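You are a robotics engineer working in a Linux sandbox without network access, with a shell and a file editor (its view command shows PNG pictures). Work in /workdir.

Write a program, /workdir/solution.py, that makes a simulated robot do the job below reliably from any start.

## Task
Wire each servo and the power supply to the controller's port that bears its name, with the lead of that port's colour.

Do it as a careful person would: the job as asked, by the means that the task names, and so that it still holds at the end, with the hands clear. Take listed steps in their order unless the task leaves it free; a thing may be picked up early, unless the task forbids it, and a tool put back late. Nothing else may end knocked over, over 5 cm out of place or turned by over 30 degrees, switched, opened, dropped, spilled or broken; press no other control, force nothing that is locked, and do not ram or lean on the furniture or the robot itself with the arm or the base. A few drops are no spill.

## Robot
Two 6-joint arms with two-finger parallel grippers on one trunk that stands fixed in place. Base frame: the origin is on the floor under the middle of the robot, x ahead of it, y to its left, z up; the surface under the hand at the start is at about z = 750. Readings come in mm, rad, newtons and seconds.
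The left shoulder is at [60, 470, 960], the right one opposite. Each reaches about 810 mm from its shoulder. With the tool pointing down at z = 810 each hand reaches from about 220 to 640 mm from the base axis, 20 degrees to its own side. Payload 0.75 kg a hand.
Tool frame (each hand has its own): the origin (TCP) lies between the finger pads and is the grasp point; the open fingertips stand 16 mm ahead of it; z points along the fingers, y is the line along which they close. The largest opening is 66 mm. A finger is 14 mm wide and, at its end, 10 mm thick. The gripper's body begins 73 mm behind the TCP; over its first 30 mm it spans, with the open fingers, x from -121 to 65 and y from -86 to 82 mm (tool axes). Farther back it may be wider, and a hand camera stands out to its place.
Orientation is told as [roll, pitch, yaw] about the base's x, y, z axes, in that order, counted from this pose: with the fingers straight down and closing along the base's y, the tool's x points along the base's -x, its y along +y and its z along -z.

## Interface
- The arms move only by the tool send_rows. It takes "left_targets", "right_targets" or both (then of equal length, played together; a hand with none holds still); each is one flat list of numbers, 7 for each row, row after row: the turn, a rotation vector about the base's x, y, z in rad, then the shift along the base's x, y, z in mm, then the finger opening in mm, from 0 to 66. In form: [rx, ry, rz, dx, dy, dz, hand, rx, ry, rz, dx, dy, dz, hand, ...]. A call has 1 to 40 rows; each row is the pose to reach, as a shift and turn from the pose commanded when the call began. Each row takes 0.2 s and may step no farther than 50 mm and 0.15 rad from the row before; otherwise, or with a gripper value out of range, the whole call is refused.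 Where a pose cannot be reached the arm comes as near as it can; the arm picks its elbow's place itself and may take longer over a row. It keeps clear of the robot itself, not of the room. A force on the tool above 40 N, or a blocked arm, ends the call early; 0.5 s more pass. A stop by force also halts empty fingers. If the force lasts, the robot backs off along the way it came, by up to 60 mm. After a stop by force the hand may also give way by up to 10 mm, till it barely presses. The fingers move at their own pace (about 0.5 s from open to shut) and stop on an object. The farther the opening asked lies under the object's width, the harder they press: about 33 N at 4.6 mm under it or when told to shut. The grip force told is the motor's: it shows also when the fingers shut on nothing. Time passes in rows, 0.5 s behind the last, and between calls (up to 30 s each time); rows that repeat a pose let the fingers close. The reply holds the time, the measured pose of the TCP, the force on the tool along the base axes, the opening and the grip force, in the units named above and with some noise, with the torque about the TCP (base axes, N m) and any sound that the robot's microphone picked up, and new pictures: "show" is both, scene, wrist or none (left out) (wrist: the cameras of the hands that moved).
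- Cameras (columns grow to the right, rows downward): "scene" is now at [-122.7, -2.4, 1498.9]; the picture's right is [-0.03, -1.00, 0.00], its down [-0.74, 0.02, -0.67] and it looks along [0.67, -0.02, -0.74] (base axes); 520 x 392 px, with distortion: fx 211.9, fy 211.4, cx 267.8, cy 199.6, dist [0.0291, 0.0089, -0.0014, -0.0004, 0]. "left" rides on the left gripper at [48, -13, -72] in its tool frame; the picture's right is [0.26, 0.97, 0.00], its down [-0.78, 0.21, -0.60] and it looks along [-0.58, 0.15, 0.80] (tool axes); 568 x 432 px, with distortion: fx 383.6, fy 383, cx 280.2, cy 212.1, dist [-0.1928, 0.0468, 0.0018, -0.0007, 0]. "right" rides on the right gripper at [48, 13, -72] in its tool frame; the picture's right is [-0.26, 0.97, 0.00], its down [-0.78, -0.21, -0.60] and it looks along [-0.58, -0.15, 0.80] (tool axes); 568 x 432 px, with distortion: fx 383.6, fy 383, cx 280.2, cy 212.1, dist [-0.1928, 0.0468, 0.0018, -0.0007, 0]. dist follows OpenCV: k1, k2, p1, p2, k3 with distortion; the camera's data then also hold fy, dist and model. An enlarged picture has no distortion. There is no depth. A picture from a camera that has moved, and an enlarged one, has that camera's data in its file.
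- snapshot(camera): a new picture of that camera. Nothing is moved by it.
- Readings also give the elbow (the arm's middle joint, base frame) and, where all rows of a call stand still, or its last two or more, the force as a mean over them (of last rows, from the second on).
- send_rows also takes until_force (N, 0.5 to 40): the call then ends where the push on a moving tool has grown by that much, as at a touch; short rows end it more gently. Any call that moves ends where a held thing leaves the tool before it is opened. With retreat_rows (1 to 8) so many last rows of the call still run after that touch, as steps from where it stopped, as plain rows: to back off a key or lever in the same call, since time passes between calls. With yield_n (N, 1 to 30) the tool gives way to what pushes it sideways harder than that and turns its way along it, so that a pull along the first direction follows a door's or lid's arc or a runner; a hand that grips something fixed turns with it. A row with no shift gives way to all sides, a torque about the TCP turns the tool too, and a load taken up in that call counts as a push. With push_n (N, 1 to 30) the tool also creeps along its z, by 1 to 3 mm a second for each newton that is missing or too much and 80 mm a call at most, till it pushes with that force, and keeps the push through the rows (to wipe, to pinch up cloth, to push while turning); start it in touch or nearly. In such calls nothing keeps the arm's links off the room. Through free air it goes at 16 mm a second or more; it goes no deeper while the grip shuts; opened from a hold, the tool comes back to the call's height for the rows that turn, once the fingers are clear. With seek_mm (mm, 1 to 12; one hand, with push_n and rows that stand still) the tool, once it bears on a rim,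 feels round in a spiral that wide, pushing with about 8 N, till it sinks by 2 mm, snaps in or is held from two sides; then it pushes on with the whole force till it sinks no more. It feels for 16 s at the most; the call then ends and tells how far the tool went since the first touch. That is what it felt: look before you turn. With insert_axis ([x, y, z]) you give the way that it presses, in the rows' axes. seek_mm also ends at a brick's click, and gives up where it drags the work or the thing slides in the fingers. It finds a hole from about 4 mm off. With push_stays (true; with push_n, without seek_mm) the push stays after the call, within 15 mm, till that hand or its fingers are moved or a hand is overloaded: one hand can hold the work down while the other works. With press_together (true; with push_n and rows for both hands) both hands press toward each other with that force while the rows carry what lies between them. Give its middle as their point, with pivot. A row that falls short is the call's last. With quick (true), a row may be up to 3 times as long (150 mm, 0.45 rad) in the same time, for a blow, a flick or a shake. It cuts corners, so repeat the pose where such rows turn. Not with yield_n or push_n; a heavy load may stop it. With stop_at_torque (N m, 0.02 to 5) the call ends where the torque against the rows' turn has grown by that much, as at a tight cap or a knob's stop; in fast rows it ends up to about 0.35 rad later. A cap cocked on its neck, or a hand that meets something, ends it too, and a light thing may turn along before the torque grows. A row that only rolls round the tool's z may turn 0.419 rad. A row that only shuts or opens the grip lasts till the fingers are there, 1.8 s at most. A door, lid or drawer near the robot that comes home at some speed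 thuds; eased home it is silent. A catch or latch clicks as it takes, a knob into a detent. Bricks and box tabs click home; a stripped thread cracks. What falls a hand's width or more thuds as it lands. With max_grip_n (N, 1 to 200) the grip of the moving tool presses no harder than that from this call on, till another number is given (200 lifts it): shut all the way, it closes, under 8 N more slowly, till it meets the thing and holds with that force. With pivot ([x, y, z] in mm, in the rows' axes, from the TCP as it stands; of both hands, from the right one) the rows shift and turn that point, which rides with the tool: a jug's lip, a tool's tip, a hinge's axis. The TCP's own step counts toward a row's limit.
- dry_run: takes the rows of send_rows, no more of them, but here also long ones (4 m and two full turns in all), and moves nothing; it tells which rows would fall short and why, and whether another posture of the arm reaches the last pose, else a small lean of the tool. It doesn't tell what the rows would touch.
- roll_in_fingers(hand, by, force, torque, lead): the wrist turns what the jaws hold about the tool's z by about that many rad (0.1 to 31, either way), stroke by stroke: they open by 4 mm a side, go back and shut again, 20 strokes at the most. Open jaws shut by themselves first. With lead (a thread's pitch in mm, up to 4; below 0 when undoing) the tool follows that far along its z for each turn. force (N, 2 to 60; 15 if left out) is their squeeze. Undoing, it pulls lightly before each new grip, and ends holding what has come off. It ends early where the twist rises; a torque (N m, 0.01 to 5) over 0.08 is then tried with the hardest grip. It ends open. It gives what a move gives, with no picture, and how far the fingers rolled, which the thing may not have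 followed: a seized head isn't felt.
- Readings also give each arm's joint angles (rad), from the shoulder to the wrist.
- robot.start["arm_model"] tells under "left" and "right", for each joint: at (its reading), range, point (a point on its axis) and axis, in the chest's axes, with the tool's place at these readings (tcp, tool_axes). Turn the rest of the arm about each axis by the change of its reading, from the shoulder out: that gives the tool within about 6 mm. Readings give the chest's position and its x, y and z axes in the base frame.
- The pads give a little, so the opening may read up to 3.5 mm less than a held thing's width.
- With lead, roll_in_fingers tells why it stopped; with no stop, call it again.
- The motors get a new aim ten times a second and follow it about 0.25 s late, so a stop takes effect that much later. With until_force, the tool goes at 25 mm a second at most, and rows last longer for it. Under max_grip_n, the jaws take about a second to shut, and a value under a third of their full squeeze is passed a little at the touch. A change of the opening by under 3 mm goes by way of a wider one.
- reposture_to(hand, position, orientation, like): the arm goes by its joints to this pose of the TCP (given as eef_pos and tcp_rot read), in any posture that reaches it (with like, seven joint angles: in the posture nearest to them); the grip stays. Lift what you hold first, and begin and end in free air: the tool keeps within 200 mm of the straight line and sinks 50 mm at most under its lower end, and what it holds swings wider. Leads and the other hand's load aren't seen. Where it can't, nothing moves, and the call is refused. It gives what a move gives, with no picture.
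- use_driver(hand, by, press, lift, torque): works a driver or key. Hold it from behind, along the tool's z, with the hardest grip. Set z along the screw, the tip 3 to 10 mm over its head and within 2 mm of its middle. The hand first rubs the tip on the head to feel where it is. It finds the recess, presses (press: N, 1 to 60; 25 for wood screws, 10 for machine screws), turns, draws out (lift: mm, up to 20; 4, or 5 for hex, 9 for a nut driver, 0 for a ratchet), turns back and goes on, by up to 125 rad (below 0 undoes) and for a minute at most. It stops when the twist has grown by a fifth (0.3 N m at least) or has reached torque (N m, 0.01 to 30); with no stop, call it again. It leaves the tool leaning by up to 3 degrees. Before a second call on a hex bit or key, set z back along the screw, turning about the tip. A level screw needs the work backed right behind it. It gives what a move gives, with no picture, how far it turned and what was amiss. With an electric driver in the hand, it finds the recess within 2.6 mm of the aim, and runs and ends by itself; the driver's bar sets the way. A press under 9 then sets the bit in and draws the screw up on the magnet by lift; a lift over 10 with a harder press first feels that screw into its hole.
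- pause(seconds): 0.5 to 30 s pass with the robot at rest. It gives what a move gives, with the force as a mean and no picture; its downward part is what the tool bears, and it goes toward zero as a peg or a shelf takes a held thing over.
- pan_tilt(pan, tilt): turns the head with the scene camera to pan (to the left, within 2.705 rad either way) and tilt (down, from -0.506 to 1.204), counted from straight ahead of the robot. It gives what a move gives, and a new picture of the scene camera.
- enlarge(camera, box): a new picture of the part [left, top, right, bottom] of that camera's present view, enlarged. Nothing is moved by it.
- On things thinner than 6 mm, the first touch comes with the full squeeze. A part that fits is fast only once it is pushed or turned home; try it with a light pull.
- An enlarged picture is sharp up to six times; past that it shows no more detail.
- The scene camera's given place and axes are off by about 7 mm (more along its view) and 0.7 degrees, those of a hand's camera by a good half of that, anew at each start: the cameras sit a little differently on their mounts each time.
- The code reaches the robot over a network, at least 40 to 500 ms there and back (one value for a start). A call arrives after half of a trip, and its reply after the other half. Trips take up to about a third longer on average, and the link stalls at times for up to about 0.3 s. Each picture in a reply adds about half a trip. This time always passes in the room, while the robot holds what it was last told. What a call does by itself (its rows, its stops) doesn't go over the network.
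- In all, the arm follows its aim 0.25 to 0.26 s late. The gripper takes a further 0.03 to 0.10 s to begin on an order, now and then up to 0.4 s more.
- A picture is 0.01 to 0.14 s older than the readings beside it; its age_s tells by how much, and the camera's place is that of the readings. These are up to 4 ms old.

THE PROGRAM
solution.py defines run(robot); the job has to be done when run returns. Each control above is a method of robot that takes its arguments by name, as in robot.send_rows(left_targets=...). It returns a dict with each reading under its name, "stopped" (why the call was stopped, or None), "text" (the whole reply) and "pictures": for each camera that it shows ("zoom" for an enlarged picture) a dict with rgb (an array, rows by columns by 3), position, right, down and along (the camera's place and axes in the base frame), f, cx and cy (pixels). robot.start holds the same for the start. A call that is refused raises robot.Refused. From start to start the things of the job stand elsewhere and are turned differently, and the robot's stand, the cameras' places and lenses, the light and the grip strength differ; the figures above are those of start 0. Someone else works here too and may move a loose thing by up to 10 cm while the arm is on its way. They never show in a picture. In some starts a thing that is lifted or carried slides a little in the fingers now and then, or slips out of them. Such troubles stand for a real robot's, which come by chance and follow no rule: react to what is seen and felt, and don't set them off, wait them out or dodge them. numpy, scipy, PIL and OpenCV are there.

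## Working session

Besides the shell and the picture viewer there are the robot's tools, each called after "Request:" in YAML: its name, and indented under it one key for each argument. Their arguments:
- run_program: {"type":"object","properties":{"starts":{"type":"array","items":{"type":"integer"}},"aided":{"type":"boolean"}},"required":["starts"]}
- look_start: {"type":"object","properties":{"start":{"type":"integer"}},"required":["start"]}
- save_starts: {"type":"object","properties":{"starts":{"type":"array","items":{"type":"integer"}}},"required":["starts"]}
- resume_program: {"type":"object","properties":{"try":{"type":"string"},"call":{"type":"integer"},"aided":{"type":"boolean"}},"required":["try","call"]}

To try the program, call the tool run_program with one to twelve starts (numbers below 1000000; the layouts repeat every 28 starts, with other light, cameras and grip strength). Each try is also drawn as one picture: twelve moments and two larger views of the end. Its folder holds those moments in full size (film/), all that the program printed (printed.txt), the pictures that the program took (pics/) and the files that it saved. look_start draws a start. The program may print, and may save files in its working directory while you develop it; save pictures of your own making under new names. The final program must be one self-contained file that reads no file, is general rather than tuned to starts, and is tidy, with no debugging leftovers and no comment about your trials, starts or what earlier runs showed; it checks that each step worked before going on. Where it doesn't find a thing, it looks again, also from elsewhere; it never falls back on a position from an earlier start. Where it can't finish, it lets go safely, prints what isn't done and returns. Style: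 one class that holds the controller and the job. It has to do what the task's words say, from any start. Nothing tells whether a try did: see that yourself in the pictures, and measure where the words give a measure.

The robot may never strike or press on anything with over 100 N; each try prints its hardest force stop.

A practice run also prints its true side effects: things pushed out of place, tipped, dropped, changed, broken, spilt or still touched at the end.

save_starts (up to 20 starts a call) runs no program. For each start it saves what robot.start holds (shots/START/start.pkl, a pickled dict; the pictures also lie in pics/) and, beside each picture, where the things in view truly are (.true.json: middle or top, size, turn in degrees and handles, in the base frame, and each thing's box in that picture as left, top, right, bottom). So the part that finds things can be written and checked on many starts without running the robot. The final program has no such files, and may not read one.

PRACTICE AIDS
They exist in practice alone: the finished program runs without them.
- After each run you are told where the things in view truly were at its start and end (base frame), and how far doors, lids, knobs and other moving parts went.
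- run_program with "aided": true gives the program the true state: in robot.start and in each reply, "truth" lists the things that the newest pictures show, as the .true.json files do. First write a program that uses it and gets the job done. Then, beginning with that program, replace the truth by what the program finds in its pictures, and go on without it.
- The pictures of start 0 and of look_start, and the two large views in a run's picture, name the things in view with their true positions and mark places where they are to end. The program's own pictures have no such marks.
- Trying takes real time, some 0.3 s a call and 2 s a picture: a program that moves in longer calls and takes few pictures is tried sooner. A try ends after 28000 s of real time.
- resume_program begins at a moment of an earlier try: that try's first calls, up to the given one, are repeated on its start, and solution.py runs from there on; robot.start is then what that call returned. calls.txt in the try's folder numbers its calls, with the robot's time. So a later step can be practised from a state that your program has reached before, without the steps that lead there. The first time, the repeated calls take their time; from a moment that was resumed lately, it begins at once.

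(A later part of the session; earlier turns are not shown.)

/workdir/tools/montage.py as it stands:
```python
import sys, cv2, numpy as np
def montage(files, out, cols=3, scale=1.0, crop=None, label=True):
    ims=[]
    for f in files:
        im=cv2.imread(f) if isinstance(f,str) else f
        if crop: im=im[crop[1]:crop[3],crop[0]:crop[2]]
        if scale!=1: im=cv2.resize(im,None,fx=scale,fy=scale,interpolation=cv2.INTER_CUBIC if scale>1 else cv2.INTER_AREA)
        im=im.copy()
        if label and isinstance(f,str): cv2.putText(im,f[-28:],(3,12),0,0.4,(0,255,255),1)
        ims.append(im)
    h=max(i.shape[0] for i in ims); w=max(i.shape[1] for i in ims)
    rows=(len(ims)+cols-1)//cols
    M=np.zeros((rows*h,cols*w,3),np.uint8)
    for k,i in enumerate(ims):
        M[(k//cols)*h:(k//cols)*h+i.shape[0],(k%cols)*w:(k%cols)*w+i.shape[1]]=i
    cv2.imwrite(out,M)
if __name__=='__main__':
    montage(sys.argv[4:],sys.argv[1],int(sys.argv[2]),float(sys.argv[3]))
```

```bash
cd /workdir; cat > tools/geo.py <<'E'
import numpy as np, cv2, pickle
def cam(p):
    R=np.array([p['right'],p['down'],p['along']],float)
    K=np.array([[p['f'],0,p['cx']],[0,p.get('fy',p['f']),p['cy']],[0,0,1]],float)
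    return K,np.array(p.get('dist',[0]*5),float),R,np.array(p['position'],float)
def project(p,P):
    K,d,R,c=cam(p)
    q=(np.asarray(P,float).reshape(-1,3)-c)@R.T
    x=q[:,0]/q[:,2]; y=q[:,1]/q[:,2]; r2=x*x+y*y
    k=1+d[0]*r2+d[1]*r2*r2+d[4]*r2**3
    xd=x*k+2*d[2]*x*y+d[3]*(r2+2*x*x); yd=y*k+d[2]*(r2+2*y*y)+2*d[3]*x*y
    return np.stack([K[0,0]*xd+K[0,2],K[1,1]*yd+K[1,2]],1)
def ray(p,uv):
    K,d,R,c=cam(p)
    n=cv2.undistortPointsIter(np.asarray(uv,float).reshape(-1,1,2),K,d,None,None,(3,50,1e-9)).reshape(-1,2)
    v=np.c_[n,np.ones(len(n))]@R
    return c,v/np.linalg.norm(v,axis=1,keepdims=True)
def onz(p,uv,z):
    c,v=ray(p,uv); return c+v*((z-c[2])/v[:,2])[:,None]
def top(p,z=756,x=(200,650),y=(-450,550),s=1.0):
    xs=np.arange(x[1],x[0],-1/s); ys=np.arange(y[1],y[0],-1/s)
    X,Y=np.meshgrid(xs,ys,indexing='ij')
    uv=project(p,np.c_[X.ravel(),Y.ravel(),np.full(X.size,z)]).reshape(*X.shape,2).astype(np.float32)
    return cv2.remap(p['rgb'],uv[...,0],uv[...,1],cv2.INTER_CUBIC)
E
python3 - <<'E'
import sys; sys.path.insert(0,'tools')
from geo import *; from montage import montage
import json
for s in list(range(20,28)):
    t=json.load(open(f'shots/{s}/pics/000_scene.true.json'))['things']
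ims=[]
for s in range(28):
    d=pickle.load(open(f'shots/{s}/start.pkl','rb'))
    im=top(d['pictures']['scene'],s=0.5,x=(200,700))[...,::-1].copy(); cv2.putText(im,str(s),(3,15),0,0.6,(0,0,255),2); ims.append(im)
montage(ims,'view/m.png',4)
E
```

```text
(no output)
```

View /workdir/view/m.png

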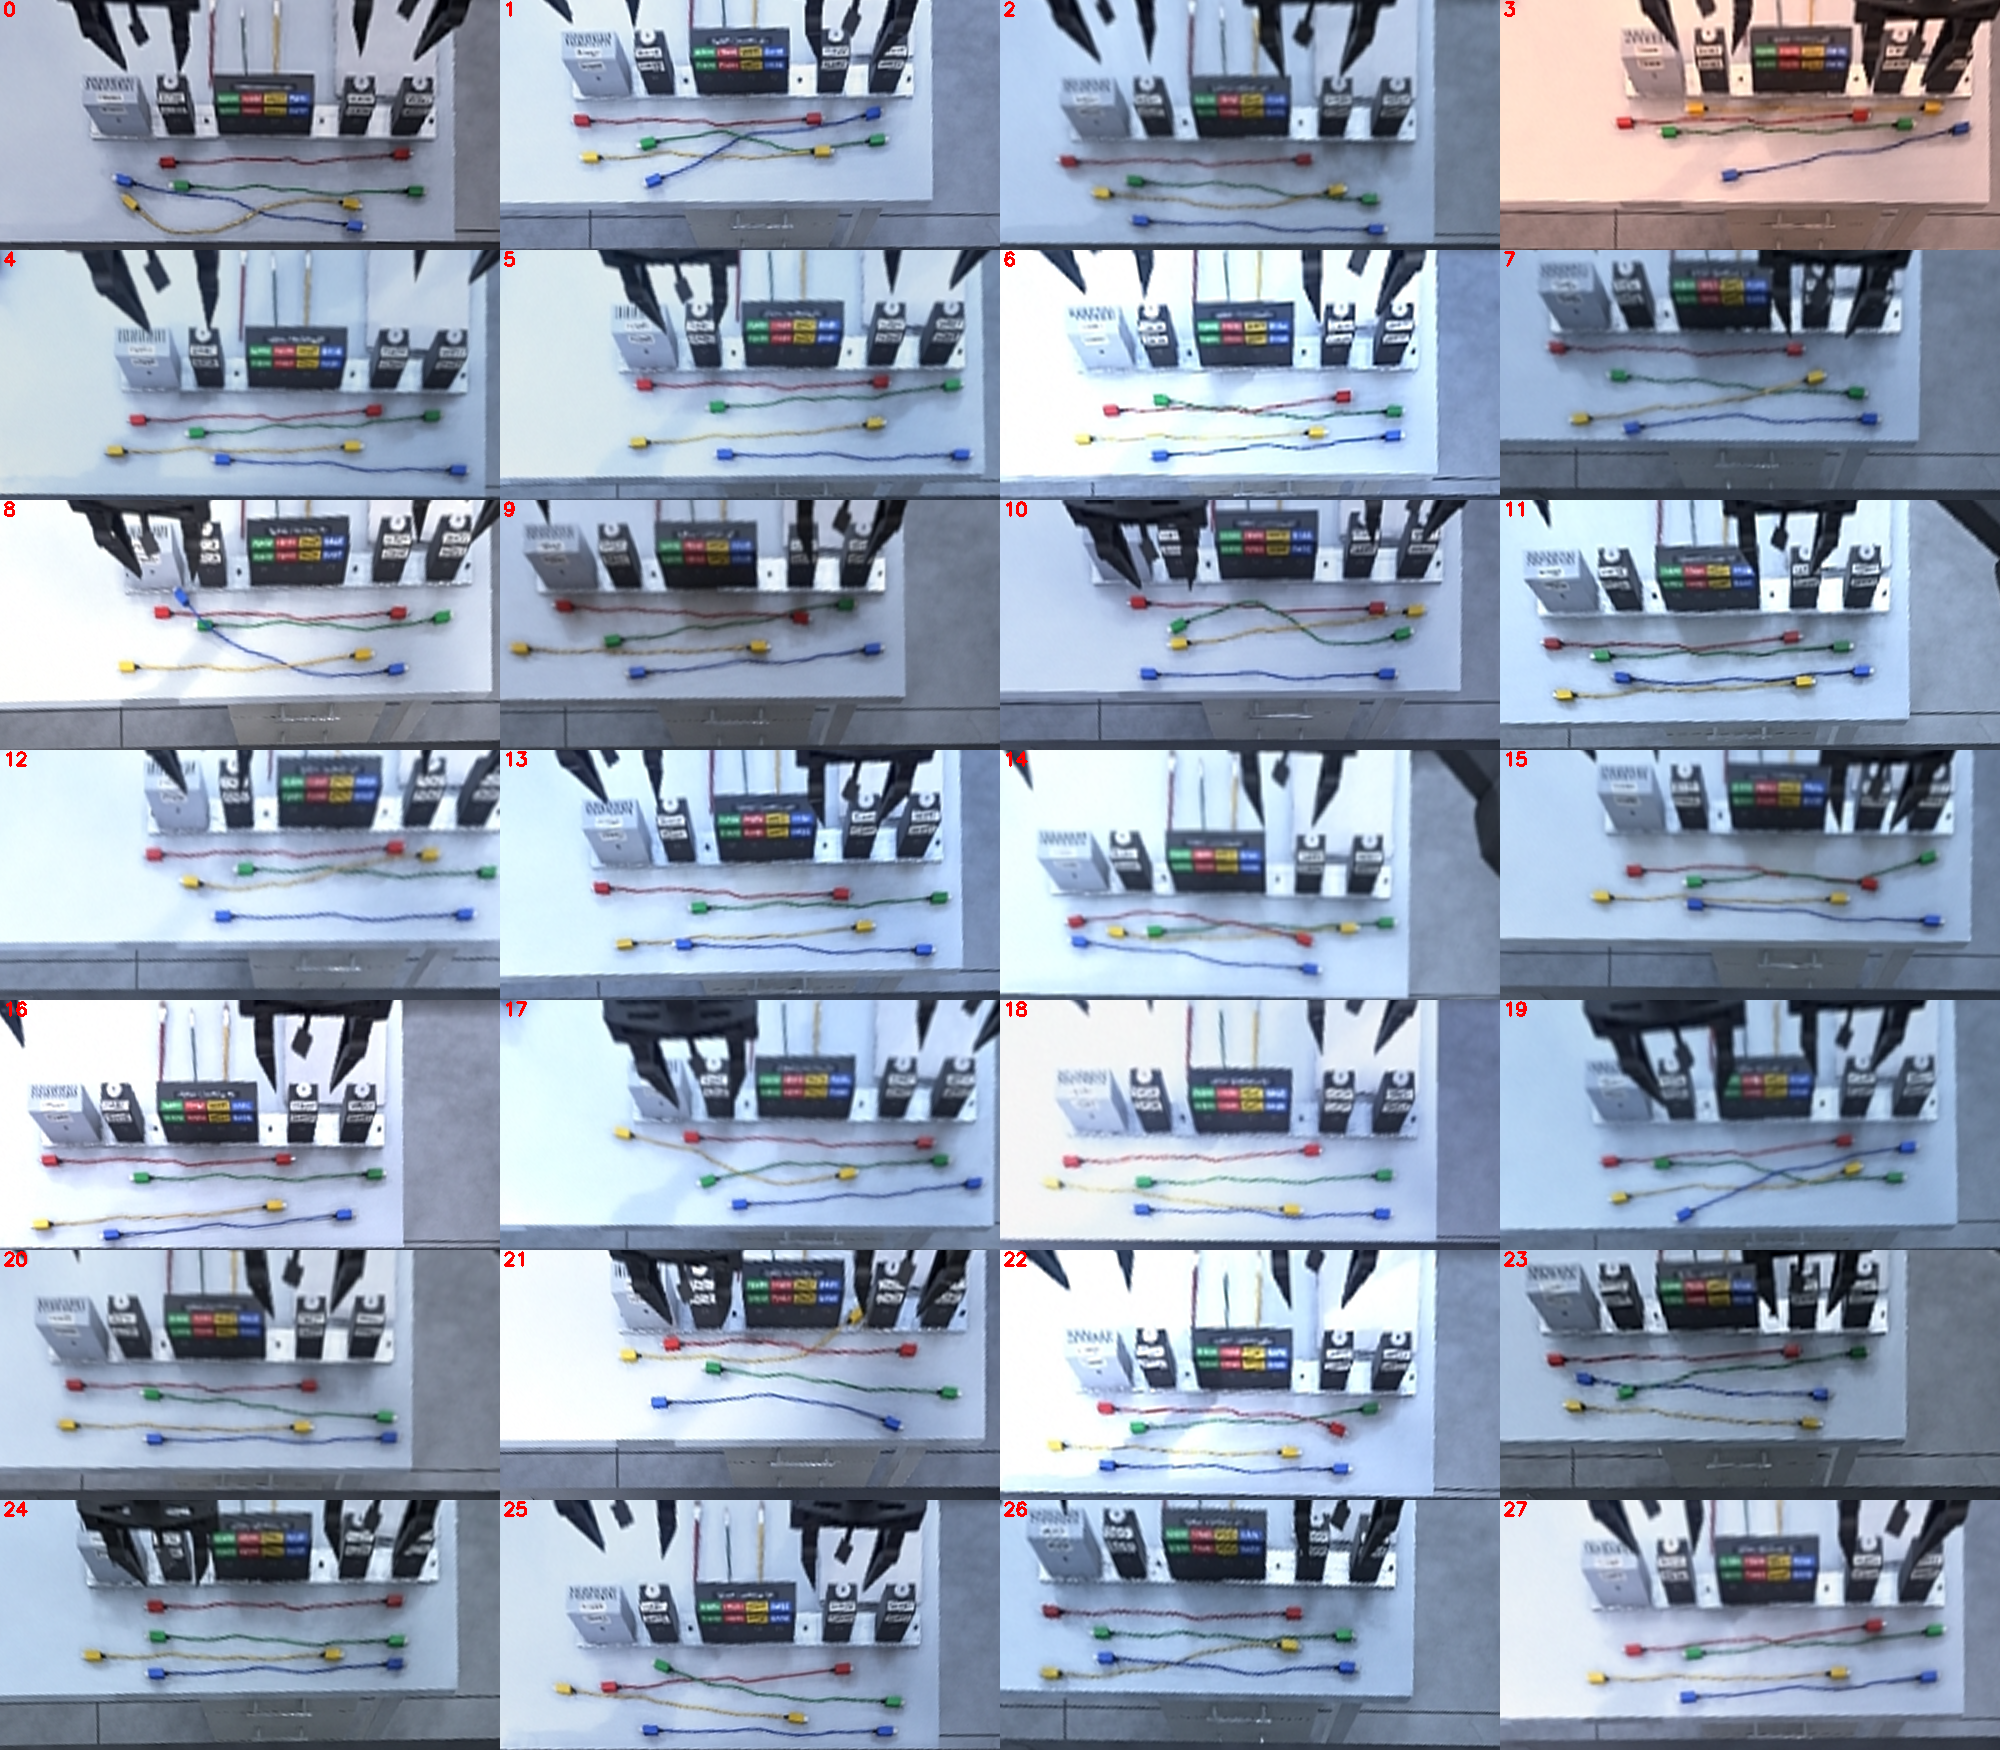

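```bash
cd /workdir; mkdir -p dev; cat > dev/base.py <<'E'
import numpy as np, cv2, pickle, os, time
from scipy.spatial.transform import Rotation as Rot
R0=np.diag([-1.,1,-1])
def rpy(r,p,y): return Rot.from_euler('xyz',[r,p,y]).as_matrix()@R0
class B:
    def __init__(s,robot):
        s.r=robot; s.last=robot.start; s.grip={h:robot.start[h+'_grip_width'] for h in('left','right')}; s.log=[]
    def pose(s,h): return np.array(s.last[h+'_eef_pos'],float), rpy(*s.last[h+'_tcp_rot'])
    def rec(s,tag,r):
        s.log.append((tag,r)); return r
    def save(s): pickle.dump(s.log,open('log.pkl','wb'))
    def rows(s,h,rows,tag='',**k):
        r=s.r.send_rows(**{h+'_targets':[float(x) for row in rows for x in row]},**k); s.last=r; s.grip[h]=rows[-1][6]; s.rec(tag,r); return r
    def rel(s,h,d=(0,0,0),w=(0,0,0),g=None,step=35,hold=0,n=None,**k):
        d=np.array(d,float); w=np.array(w,float); g=s.grip[h] if g is None else g
        n=n or max(1,int(np.ceil(max(np.linalg.norm(d)/step,np.linalg.norm(w)/0.12))))
        rows=[[*(w*i/n),*(d*i/n),min(g,66)] for i in range(1,n+1)]; rows+= [rows[-1]]*hold
        return s.rows(h,rows,**k)
    def go(s,h,p,R,g=None,it=1,**k):
        for i in range(it):
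            p0,Rc=s.pose(h)
            r=s.rel(h,np.array(p)-p0,Rot.from_matrix(R@Rc.T).as_rotvec(),g,**k)
        s.st(h,p)
        return r
    def st(s,h,t=''):
        r=s.last; print(h,t,'t',r['clock'],r[h+'_eef_pos'],r[h+'_tcp_rot'],'F',r[h+'_wrist_force'],'g',r[h+'_grip_width'],r[h+'_grasp_force'],'q',r[h+'_joint angles'],r['stopped'])
    def snap(s,c,tag=''):
        r=s.r.snapshot(camera=c); s.rec(tag,r); return r
    def zoom(s,c,box,tag=''):
        r=s.r.enlarge(camera=c,box=[int(b) for b in box]); s.rec(tag,r); return r
E
cat dev/base.py > solution.py; cat >> solution.py <<'E'
def run(robot):
    b=B(robot)
    print(os.getcwd(), os.listdir('.'), os.path.exists('/workdir/dev/base.py'))
    print([m for m in dir(robot) if not m.startswith('_')])
    r=b.go('right',[300,-330,1000],rpy(0,0,0)); print(r['text'])
    b.go('left',[370,30,900],rpy(0,0,0),it=2)
    r=b.snap('left'); print(r['text'], r.keys())
    b.go('left',[400,30,800],rpy(0,0,0),it=2)
    b.snap('left')
    r=b.zoom('left',[184,140,384,292]); print(r['text'],{k:(v if k!='rgb' else v.shape) for k,v in r['pictures']['zoom'].items()})
    b.go('left',[380,30,810],rpy(0,-0.6,0),it=2)
    b.snap('left')
    r=b.zoom('left',[100,50,468,330])
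    b.go('left',[370,204,850],rpy(0,0,1.57),it=2)
    b.go('left',[370,204,800],rpy(0,0,1.57),it=2)
    b.snap('left')
    r=b.zoom('left',[184,60,384,212])
    b.go('left',[324,177,800],rpy(0,0,1.57),it=2)
    b.snap('left')
    r=b.zoom('left',[184,60,384,212])
    r=b.zoom('scene',[170,150,350,280]); print({k:(v if k!='rgb' else v.shape) for k,v in r['pictures']['zoom'].items()})
    b.save()
E
```

```text
(no output)
```

Request:
run_program:
  starts: [0]
  aided: true

```text
start 0: the program ran to its end; ended at 19 s after 23 calls; force stops 1, the hardest at 48 N; side effects: none; picture: runs/004_start0/film.png
truly, at the start (base frame, mm): green lead middle [318.0, -58.0, 753.0]; green plug middle [324.0, 177.0, 756.0], turned -1.0 degrees; green plug middle [314.0, -292.0, 756.0], turned 179.0 degrees; red lead middle [379.0, -30.0, 753.0]; red plug middle [370.0, 204.0, 756.0], turned 2.0 degrees; red plug middle [387.0, -265.0, 756.0], turned -178.0 degrees; yellow lead middle [265.0, 65.0, 754.0]; yellow plug middle [289.0, 278.0, 756.0], turned -41.0 degrees; yellow plug middle [288.0, -161.0, 756.0], turned 168.0 degrees; blue lead middle [287.0, 61.0, 753.0]; blue plug middle [334.0, 290.0, 756.0], turned -14.0 degrees; blue plug middle [244.0, -169.0, 756.0], turned 170.0 degrees; flat brush middle [620.0, 115.0, 754.0], turned -2.0 degrees; liner brush middle [615.0, 50.0, 753.0], turned 3.0 degrees; fat round brush middle [620.0, -15.0, 754.0], turned -1.0 degrees; small canvas panel middle [633.0, -238.0, 755.0], turned -92.0 degrees
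truly, at the end (base frame, mm): green lead middle [318.0, -58.0, 753.0]; green plug middle [324.0, 177.0, 756.0], turned -1.0 degrees; green plug middle [314.0, -292.0, 756.0], turned 179.0 degrees; red lead middle [379.0, -30.0, 753.0]; red plug middle [370.0, 204.0, 756.0], turned 2.0 degrees; red plug middle [387.0, -265.0, 756.0], turned -178.0 degrees; yellow lead middle [265.0, 65.0, 754.0]; yellow plug middle [289.0, 278.0, 756.0], turned -41.0 degrees; yellow plug middle [288.0, -161.0, 756.0], turned 168.0 degrees; blue lead middle [287.0, 61.0, 753.0]; blue plug middle [334.0, 290.0, 756.0], turned -14.0 degrees; blue plug middle [244.0, -169.0, 756.0], turned 170.0 degrees; flat brush middle [620.0, 115.0, 754.0], turned -2.0 degrees; liner brush middle [615.0, 50.0, 753.0], turned 3.0 degrees; fat round brush middle [620.0, -15.0, 754.0], turned -1.0 degrees; small canvas panel middle [633.0, -238.0, 755.0], turned -92.0 degrees
eft_eef_pos: [318.8, 150.3, 1032.8]
left_tcp_rot: [0.009, 0.012, -0.003]
left_wrist_force: [0.5, -1.2, -0.2]
left_ft_torque: [0.04, -0.04, 0.02]
left_grip_width: 66.0
left_grasp_force: 0.1
left_joint angles: [0.888, 0.188, 0.0, 1.419, 0.005, 1.55, 0.883]
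left_elbow: [130.4, 382.2, 1243.5]
right_eef_pos: [301.7, -328.3, 1002.9]
right_tcp_rot: [0.002, 0.01, -0.004]
right_wrist_force: [5.0, 2.6, 1.4]
right_ft_torque: [-0.14, 0.12, 0.01]
right_grip_width: 66.0
right_grasp_force: 0.0
right_joint angles: [0.525, -0.234, 0.0, 2.016, 0.007, 1.368, 0.525]
right_elbow: [50.2, -477.2, 1266.2]
right joints allow a turn about the tool's z of: [2.443, -3.491]
chest position: [0.1, -0.1, 960.0]
chest axes: [[1.0, 0.0, 0.0], [0.0, 1.0, 0.0], [0.0, 0.0, 1.0]]
head pan, tilt: [-0.028, 0.838]
left [370, 30, 900] t 4.5 [370.9, 29.4, 899.8] [-0.002, -0.005, 0.0] F [-6.5, 8.3, -1.0] g 66.0 0.1 q [0.958, 0.719, 0.0, 1.009, -0.003, 1.408, 0.958] None
taken dict_keys(['stopped', 'text', 'taken', 'truth', 'pictures'])
left [400, 30, 800] t 6.8 [400.8, 29.2, 797.6] [-0.002, 0.0, 0.0] F [-6.2, 8.0, 0.9] g 66.0 0.0 q [0.911, 0.913, 0.0, 0.995, 0.003, 1.234, 0.909] None
2.78 times; it has an f, cx and cy of its own {'position': array([351.1,  15.6, 871.2]), 'right': array([-0.2559,  0.9667, -0.0028]), 'down': array([0.7764, 0.2072, 0.5951]), 'along': array([ 0.5759,  0.1501, -0.8036]), 'f': 1066.4, 'cx': 272.6, 'cy': 206.0, 'age_s': 0.053, 'rgb': (434, 568, 3)}
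left [380, 30, 810] t 9.8 [380.2, 28.8, 811.6] [0.002, -0.604, -0.005] F [3.0, -7.5, -3.6] g 66.0 0.0 q [1.133, 0.712, 0.0, 1.468, -0.764, 0.836, 1.618] None
left [370, 204, 850] t 14.4 [369.4, 204.5, 850.8] [0.002, -0.009, 1.581] F [5.7, -4.3, -3.1] g 66.0 0.1 q [0.712, 0.36, 0.0, 1.812, -0.007, 0.977, 2.295] None
left [370, 204, 800] t 16.3 [372.5, 203.1, 811.8] [-0.021, 0.021, 1.597] F [-13.3, 11.8, 26.3] g 64.6 0.1 q [0.707, 0.428, 0.0, 1.857, 0.003, 0.827, 2.3] None
left [324, 177, 800] t 18.6 [370.8, 196.2, 810.6] [-0.052, 0.028, 1.707] F [0.5, 0.2, 0.7] g 66.2 0.0 q [0.731, 0.426, 0.0, 1.869, -0.03, 0.791, 2.459] stopped in row 2 (left hand): the force on the tool passed its limit at 48 N (the readings are from after the stop); the commanded pose is now the measured one
{'position': array([-122.8,   -2.4, 1498.9]), 'right': array([-0.028 , -0.9996,  0.    ]), 'down': array([-0.7424,  0.0208, -0.6697]), 'along': array([ 0.6694, -0.0188, -0.7427]), 'f': 615.6, 'cx': 282.0, 'cy': 150.9, 'age_s': 0.031, 'rgb': (392, 520, 3)}
```

```bash
cd /workdir; ls -R runs/004_start0 | head -50; head -20 runs/004_start0/printed.txt; cat runs/004_start0/calls.txt | cut -c1-200; python3 tools/montage.py view/m.png 3 1 runs/004_start0/pics/*.png
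```

```text
runs/004_start0:
calls.txt
film
film.png
log.pkl
pics
printed.txt
solution.py

runs/004_start0/film:
00_0s.png
01_0s.png
02_6s.png
03_6s.png
04_6s.png
05_14s.png
06_14s.png
07_19s.png
08_19s.png
09_19s.png
10_19s.png
11_19s.png

runs/004_start0/pics:
000_left.json
000_left.png
000_right.json
000_right.png
000_scene.json
000_scene.png
004_left.json
004_left.png
008_left.json
008_left.png
009_zoom.json
009_zoom.png
012_left.json
012_left.png
013_zoom.json
013_zoom.png
019_left.json
019_left.png
020_zoom.json
020_zoom.png
024_left.json
024_left.png
025_zoom.json
025_zoom.png
026_zoom.json
026_zoom.png
/workdir/runs/004_start0 ['.link', 'solution.py', 'printed.txt', 'pics'] True
['Refused', 'start']
right [300, -330, 1000] t 1.8 [301.7, -328.3, 1002.9] [0.002, 0.01, -0.004] F [5.0, 2.6, 1.4] g 66.0 0.0 q [0.525, -0.234, 0.0, 2.016, 0.007, 1.368, 0.525] None
clock: 1.8
left_eef_pos: [318.8, 150.3, 1032.8]
left_tcp_rot: [0.009, 0.012, -0.003]
left_wrist_force: [0.5, -1.2, -0.2]
left_ft_torque: [0.04, -0.04, 0.02]
left_grip_width: 66.0
left_grasp_force: 0.1
left_joint angles: [0.888, 0.188, 0.0, 1.419, 0.005, 1.55, 0.883]
left_elbow: [130.4, 382.2, 1243.5]
right_eef_pos: [301.7, -328.3, 1002.9]
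right_tcp_rot: [0.002, 0.01, -0.004]
right_wrist_force: [5.0, 2.6, 1.4]
right_ft_torque: [-0.14, 0.12, 0.01]
right_grip_width: 66.0
right_grasp_force: 0.0
right_joint angles: [0.525, -0.234, 0.0, 2.016, 0.007, 1.368, 0.525]
right_elbow: [50.2, -477.2, 1266.2]
1 1.8 s send_rows
2 3.7 s send_rows
3 4.5 s send_rows
4 4.6 s snapshot
5 6.0 s send_rows
6 6.8 s send_rows
7 6.9 s snapshot
8 7.1 s enlarge
9 9.0 s send_rows
10 9.8 s send_rows
11 9.9 s snapshot
12 10.1 s enlarge
13 13.6 s send_rows
14 14.4 s send_rows
15 15.4 s send_rows
16 16.3 s send_rows
17 16.4 s snapshot
18 16.6 s enlarge
19 17.7 s send_rows
20 18.6 s send_rows
21 18.8 s snapshot
22 19.0 s enlarge
23 19.2 s enlarge
```

View /workdir/view/m.png

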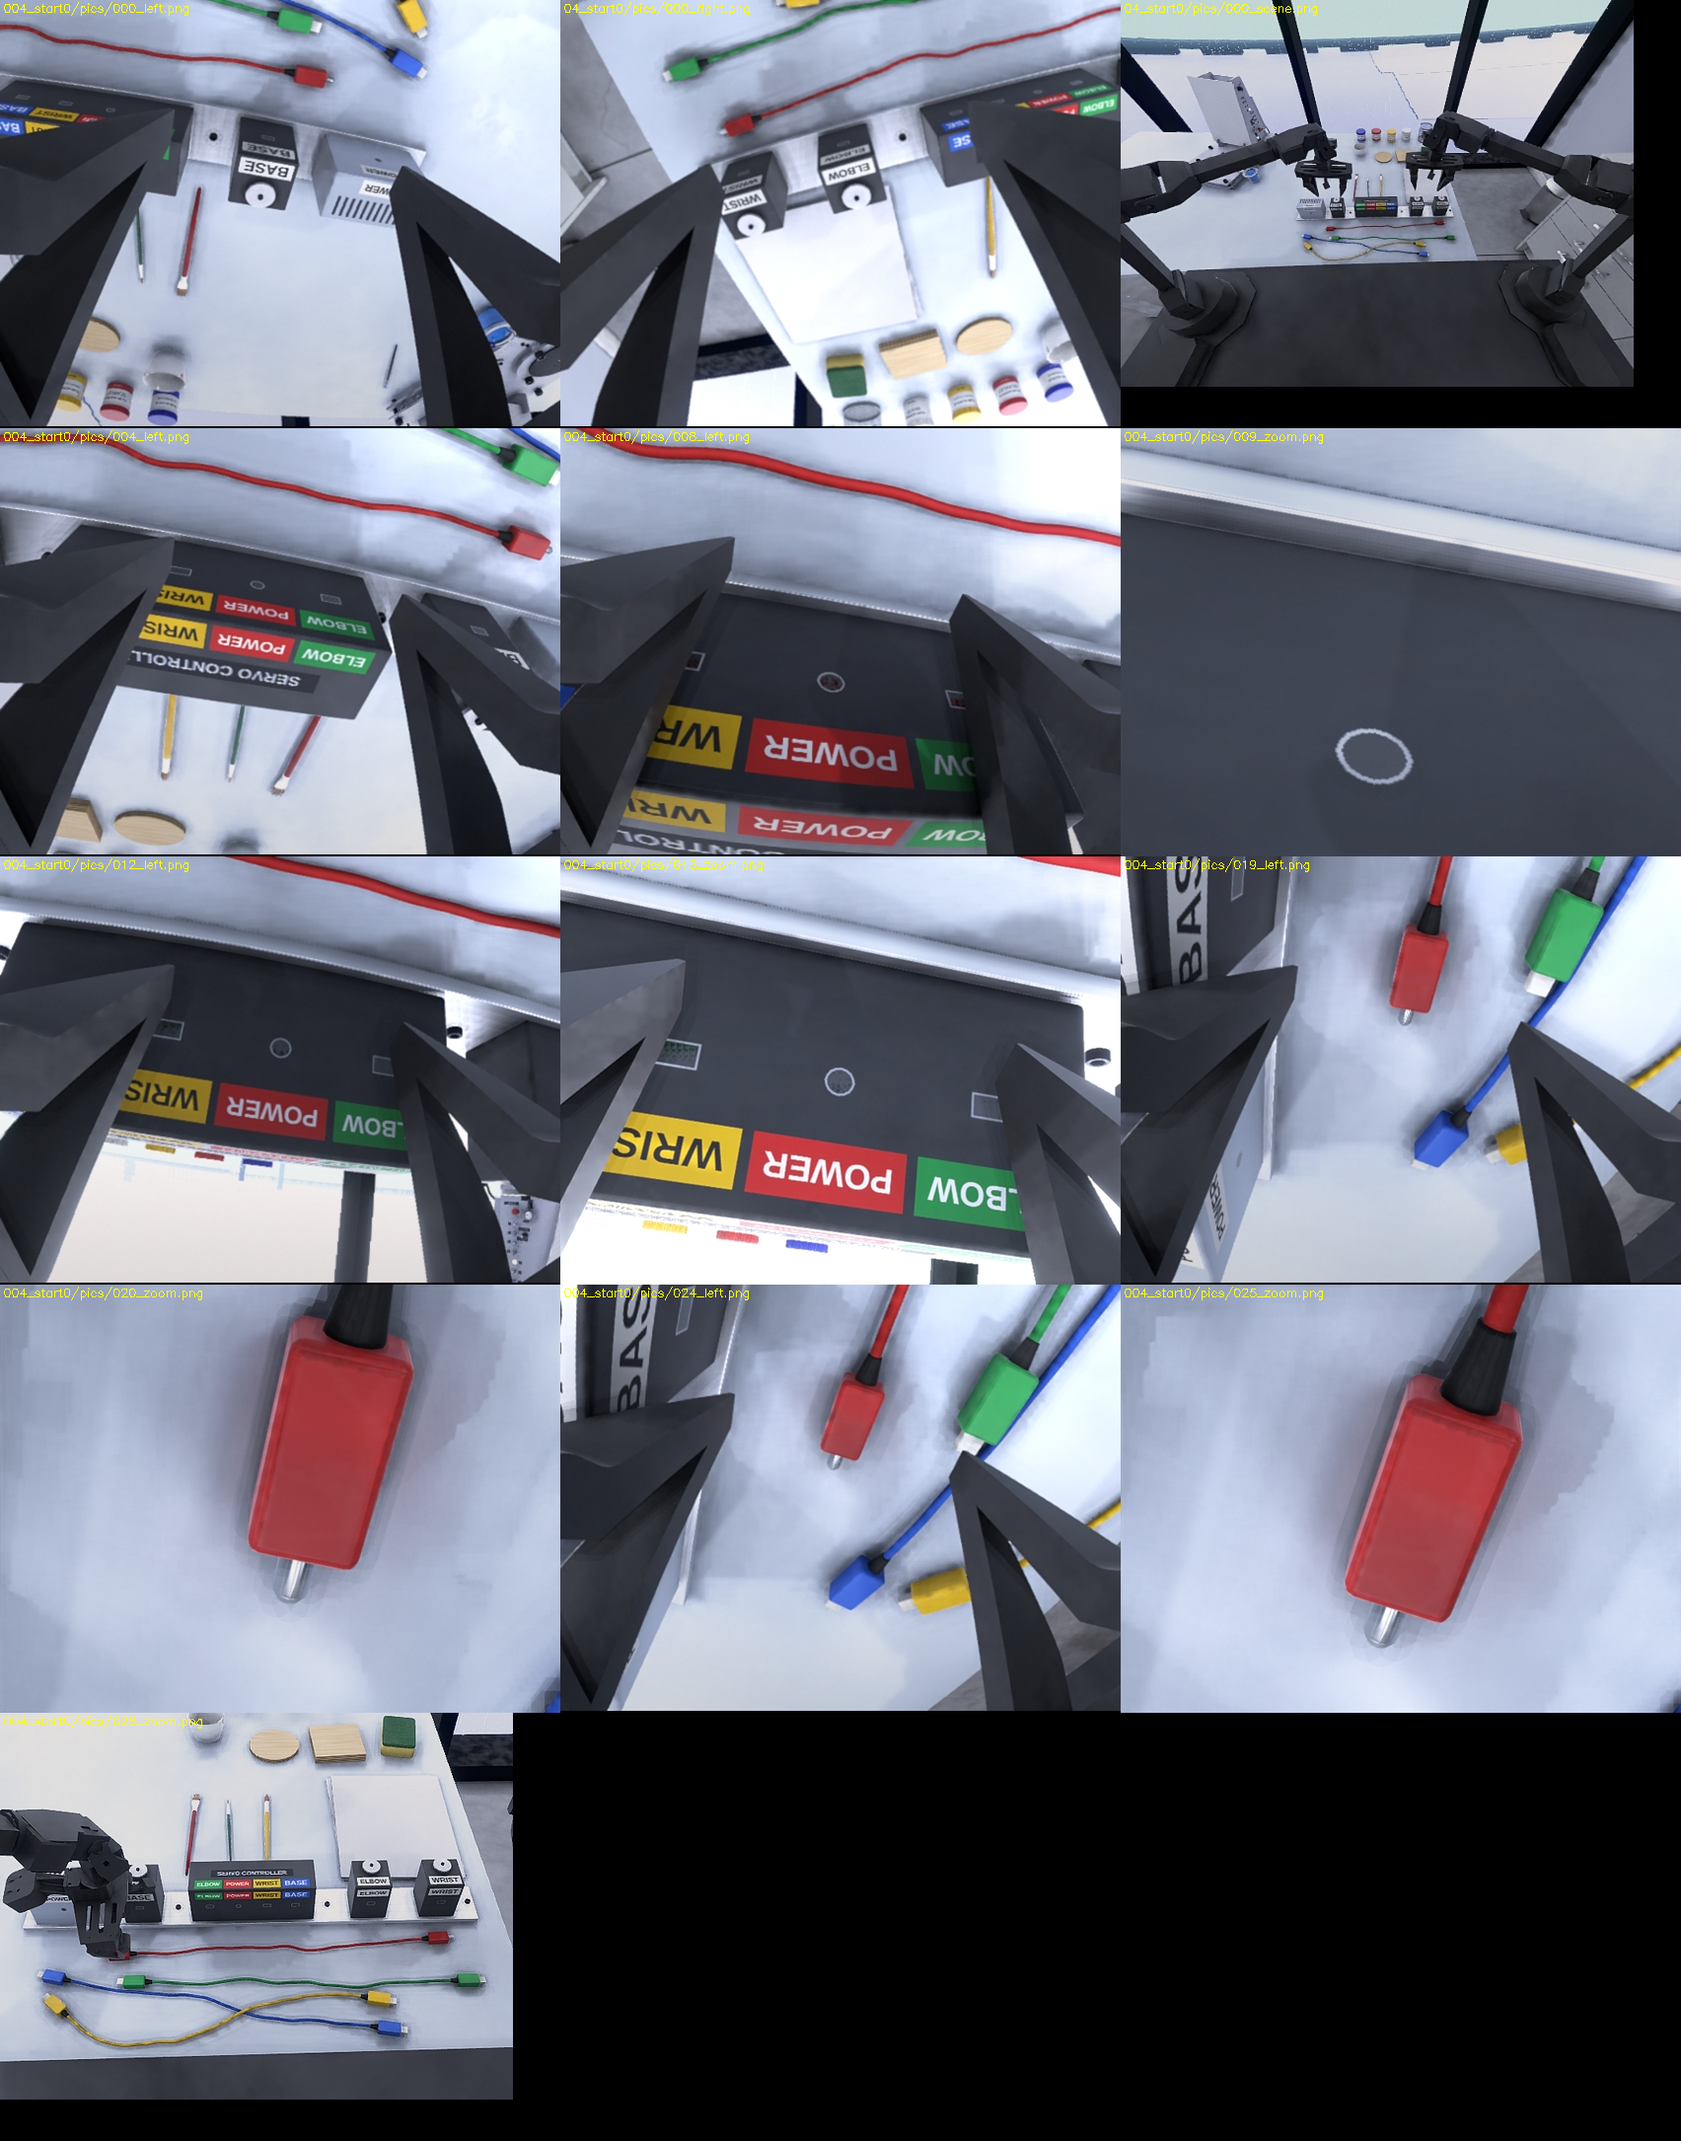

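View /workdir/runs/004_start0/film.png

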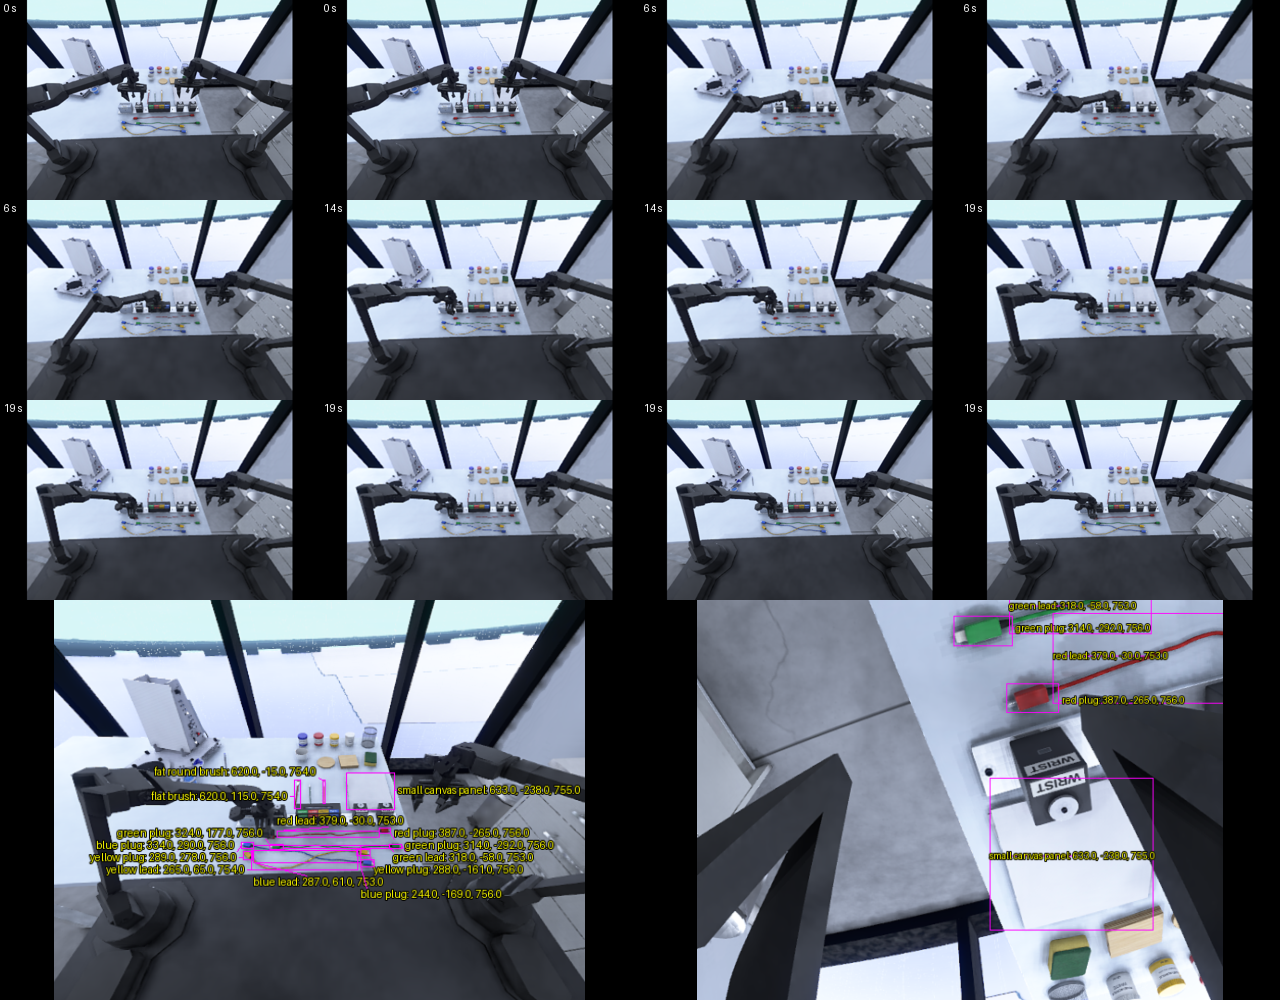

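```bash
cd /workdir; cat dev/base.py > solution.py; cat >> solution.py <<'E'
def run(robot):
    b=B(robot)
    b.go('right',[300,-330,1000],rpy(0,0,0))
    b.go('left',[300,400,1000],rpy(0,0,0))
    for box in ([170,185,260,253],[215,185,305,253],[265,185,355,253],[170,150,350,280]): b.zoom('scene',box,'scene')
    # finger profile seen by the other hand
    b.go('left',[350,60,900],rpy(0,0,0),g=16,it=2)
    b.zoom('scene',[190,130,310,220],'finger')
    b.go('right',[350,-200,900],rpy(0.9,0,1.57),g=66,it=2)
    b.go('right',[350,-130,930],rpy(0.9,0,1.57),g=66,it=2)
    b.snap('right','finger')
    b.go('left',[350,60,900],rpy(0,0,1.57),g=16,it=2)
    b.snap('right','finger')
    b.go('left',[350,60,900],rpy(0,0,1.57),g=66,it=1)
    b.snap('right','finger')
    b.go('right',[300,-330,1000],rpy(0,0,0))
    for y in (280,160,50,-60):
        b.go('left',[360,y,900],rpy(0,0,0),it=1); b.snap('left','rail')
        b.go('left',[370,y,830],rpy(0,-0.4,0),it=1); b.snap('left','rail')
    b.go('left',[300,400,1000],rpy(0,0,0))
    for y in (50,-80,-200,-310):
        b.go('right',[360,y,900],rpy(0,0,0),it=1); b.snap('right','rail')
        b.go('right',[370,y,830],rpy(0,-0.4,0),it=1); b.snap('right','rail')
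    b.go('right',[370,-100,820],rpy(0,0,0),it=1)
    for ax in range(3):
        for sg in (1,-1):
            for i in range(8):
                d=np.zeros(3); d[ax]=sg*1.0
                b.rel('right',d,tag='step'); b.st('right',d)
    for i in range(3):
        b.last=robot.pause(seconds=2); b.st('right','pause')
    b.save()
E
```

```text
(no output)
```

Request:
run_program:
  starts: [0]
  aided: true

```text
start 0: the program ran to its end; ended at 108 s after 105 calls; force stops 0; side effects: none; picture: runs/005_start0/film.png
truly, at the start (base frame, mm): green lead middle [318.0, -58.0, 753.0]; green plug middle [324.0, 177.0, 756.0], turned -1.0 degrees; green plug middle [314.0, -292.0, 756.0], turned 179.0 degrees; red lead middle [379.0, -30.0, 753.0]; red plug middle [370.0, 204.0, 756.0], turned 2.0 degrees; red plug middle [387.0, -265.0, 756.0], turned -178.0 degrees; yellow lead middle [265.0, 65.0, 754.0]; yellow plug middle [289.0, 278.0, 756.0], turned -41.0 degrees; yellow plug middle [288.0, -161.0, 756.0], turned 168.0 degrees; blue lead middle [287.0, 61.0, 753.0]; blue plug middle [334.0, 290.0, 756.0], turned -14.0 degrees; blue plug middle [244.0, -169.0, 756.0], turned 170.0 degrees; flat brush middle [620.0, 115.0, 754.0], turned -2.0 degrees; liner brush middle [615.0, 50.0, 753.0], turned 3.0 degrees; fat round brush middle [620.0, -15.0, 754.0], turned -1.0 degrees; small canvas panel middle [633.0, -238.0, 755.0], turned -92.0 degrees
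truly, at the end (base frame, mm): green lead middle [318.0, -58.0, 753.0]; green plug middle [324.0, 177.0, 756.0], turned -1.0 degrees; green plug middle [314.0, -292.0, 756.0], turned 179.0 degrees; red lead middle [379.0, -30.0, 753.0]; red plug middle [370.0, 204.0, 756.0], turned 2.0 degrees; red plug middle [387.0, -265.0, 756.0], turned -178.0 degrees; yellow lead middle [265.0, 65.0, 754.0]; yellow plug middle [289.0, 278.0, 756.0], turned -41.0 degrees; yellow plug middle [288.0, -161.0, 756.0], turned 168.0 degrees; blue lead middle [287.0, 61.0, 753.0]; blue plug middle [334.0, 290.0, 756.0], turned -14.0 degrees; blue plug middle [244.0, -169.0, 756.0], turned 170.0 degrees; fat round brush middle [620.0, -15.0, 754.0], turned -1.0 degrees; liner brush middle [615.0, 50.0, 753.0], turned 3.0 degrees; small canvas panel middle [633.0, -238.0, 755.0], turned -92.0 degrees; small canvas panel middle [635.0, -235.0, 752.0], turned -88.0 degrees
 None
right [0. 0. 1.] t 90.3 [366.2, -102.5, 808.4] [-0.015, 0.006, 0.016] F [2.4, 3.0, -1.8] g 66.0 0.1 q [0.878, 0.637, 0.0, 1.487, -0.007, 1.033, 0.866] None
right [0. 0. 1.] t 91.1 [365.7, -103.4, 808.5] [-0.021, 0.008, 0.016] F [1.3, 1.0, -3.2] g 66.0 0.0 q [0.878, 0.637, 0.0, 1.487, -0.007, 1.04, 0.866] None
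right [0. 0. 1.] t 92.0 [365.8, -103.4, 808.8] [-0.019, 0.008, 0.016] F [5.0, 6.2, -3.3] g 66.0 0.0 q [0.878, 0.635, 0.0, 1.487, -0.007, 1.04, 0.866] None
right [0. 0. 1.] t 92.8 [365.6, -103.0, 810.0] [-0.018, 0.007, 0.016] F [4.8, 5.8, -3.9] g 66.0 0.1 q [0.878, 0.634, 0.0, 1.487, -0.007, 1.04, 0.866] None
right [0. 0. 1.] t 93.6 [365.4, -103.3, 810.5] [-0.019, 0.009, 0.016] F [3.9, 5.3, -4.0] g 66.0 0.1 q [0.878, 0.632, 0.0, 1.487, -0.007, 1.042, 0.866] None
right [ 0.  0. -1.] t 94.4 [365.4, -103.7, 810.7] [-0.019, 0.009, 0.016] F [1.6, 2.2, -3.3] g 66.0 0.0 q [0.878, 0.632, 0.0, 1.487, -0.007, 1.044, 0.866] None
right [ 0.  0. -1.] t 95.3 [365.4, -103.7, 810.9] [-0.019, 0.009, 0.016] F [2.6, 2.9, -3.0] g 66.0 0.0 q [0.878, 0.632, 0.0, 1.487, -0.007, 1.044, 0.866] None
right [ 0.  0. -1.] t 96.1 [365.5, -103.6, 811.1] [-0.019, 0.009, 0.016] F [-1.0, 0.4, -2.2] g 66.0 0.0 q [0.878, 0.632, 0.0, 1.487, -0.007, 1.044, 0.866] None
right [ 0.  0. -1.] t 96.9 [365.9, -103.3, 811.2] [-0.017, 0.007, 0.016] F [2.1, 1.7, -0.6] g 66.0 0.0 q [0.878, 0.632, 0.0, 1.487, -0.007, 1.042, 0.866] None
right [ 0.  0. -1.] t 97.7 [366.4, -102.8, 811.3] [-0.016, 0.005, 0.016] F [2.3, 0.9, -0.6] g 66.0 0.0 q [0.878, 0.63, 0.0, 1.487, -0.007, 1.038, 0.866] None
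right [ 0.  0. -1.] t 98.5 [366.6, -102.6, 811.4] [-0.014, 0.005, 0.016] F [0.1, 1.2, -0.1] g 66.0 0.1 q [0.878, 0.63, 0.0, 1.487, -0.007, 1.038, 0.866] None
right [ 0.  0. -1.] t 99.4 [366.9, -102.0, 811.5] [-0.012, 0.002, 0.015] F [2.3, 2.1, 0.0] g 66.0 0.1 q [0.878, 0.63, 0.0, 1.487, -0.007, 1.035, 0.866] None
right [ 0.  0. -1.] t 100.2 [367.1, -101.8, 811.5] [-0.01, 0.002, 0.015] F [1.5, 1.0, -0.1] g 66.0 0.0 q [0.878, 0.63, 0.0, 1.487, -0.007, 1.033, 0.866] None
right pause t 102.8 [367.1, -101.8, 811.4] [-0.01, 0.002, 0.015] F [0.7, 0.6, -0.3] g 66.0 0.1 q [0.878, 0.63, 0.0, 1.489, -0.007, 1.031, 0.864] None
right pause t 105.5 [367.0, -101.9, 811.4] [-0.01, 0.002, 0.015] F [1.2, 0.3, 0.0] g 66.0 0.1 q [0.878, 0.63, 0.0, 1.489, -0.005, 1.031, 0.864] None
right pause t 108.0 [367.0, -101.9, 811.3] [-0.01, 0.002, 0.015] F [0.1, 1.0, -1.1] g 66.0 0.1 q [0.878, 0.63, 0.0, 1.489, -0.005, 1.031, 0.864] None
```

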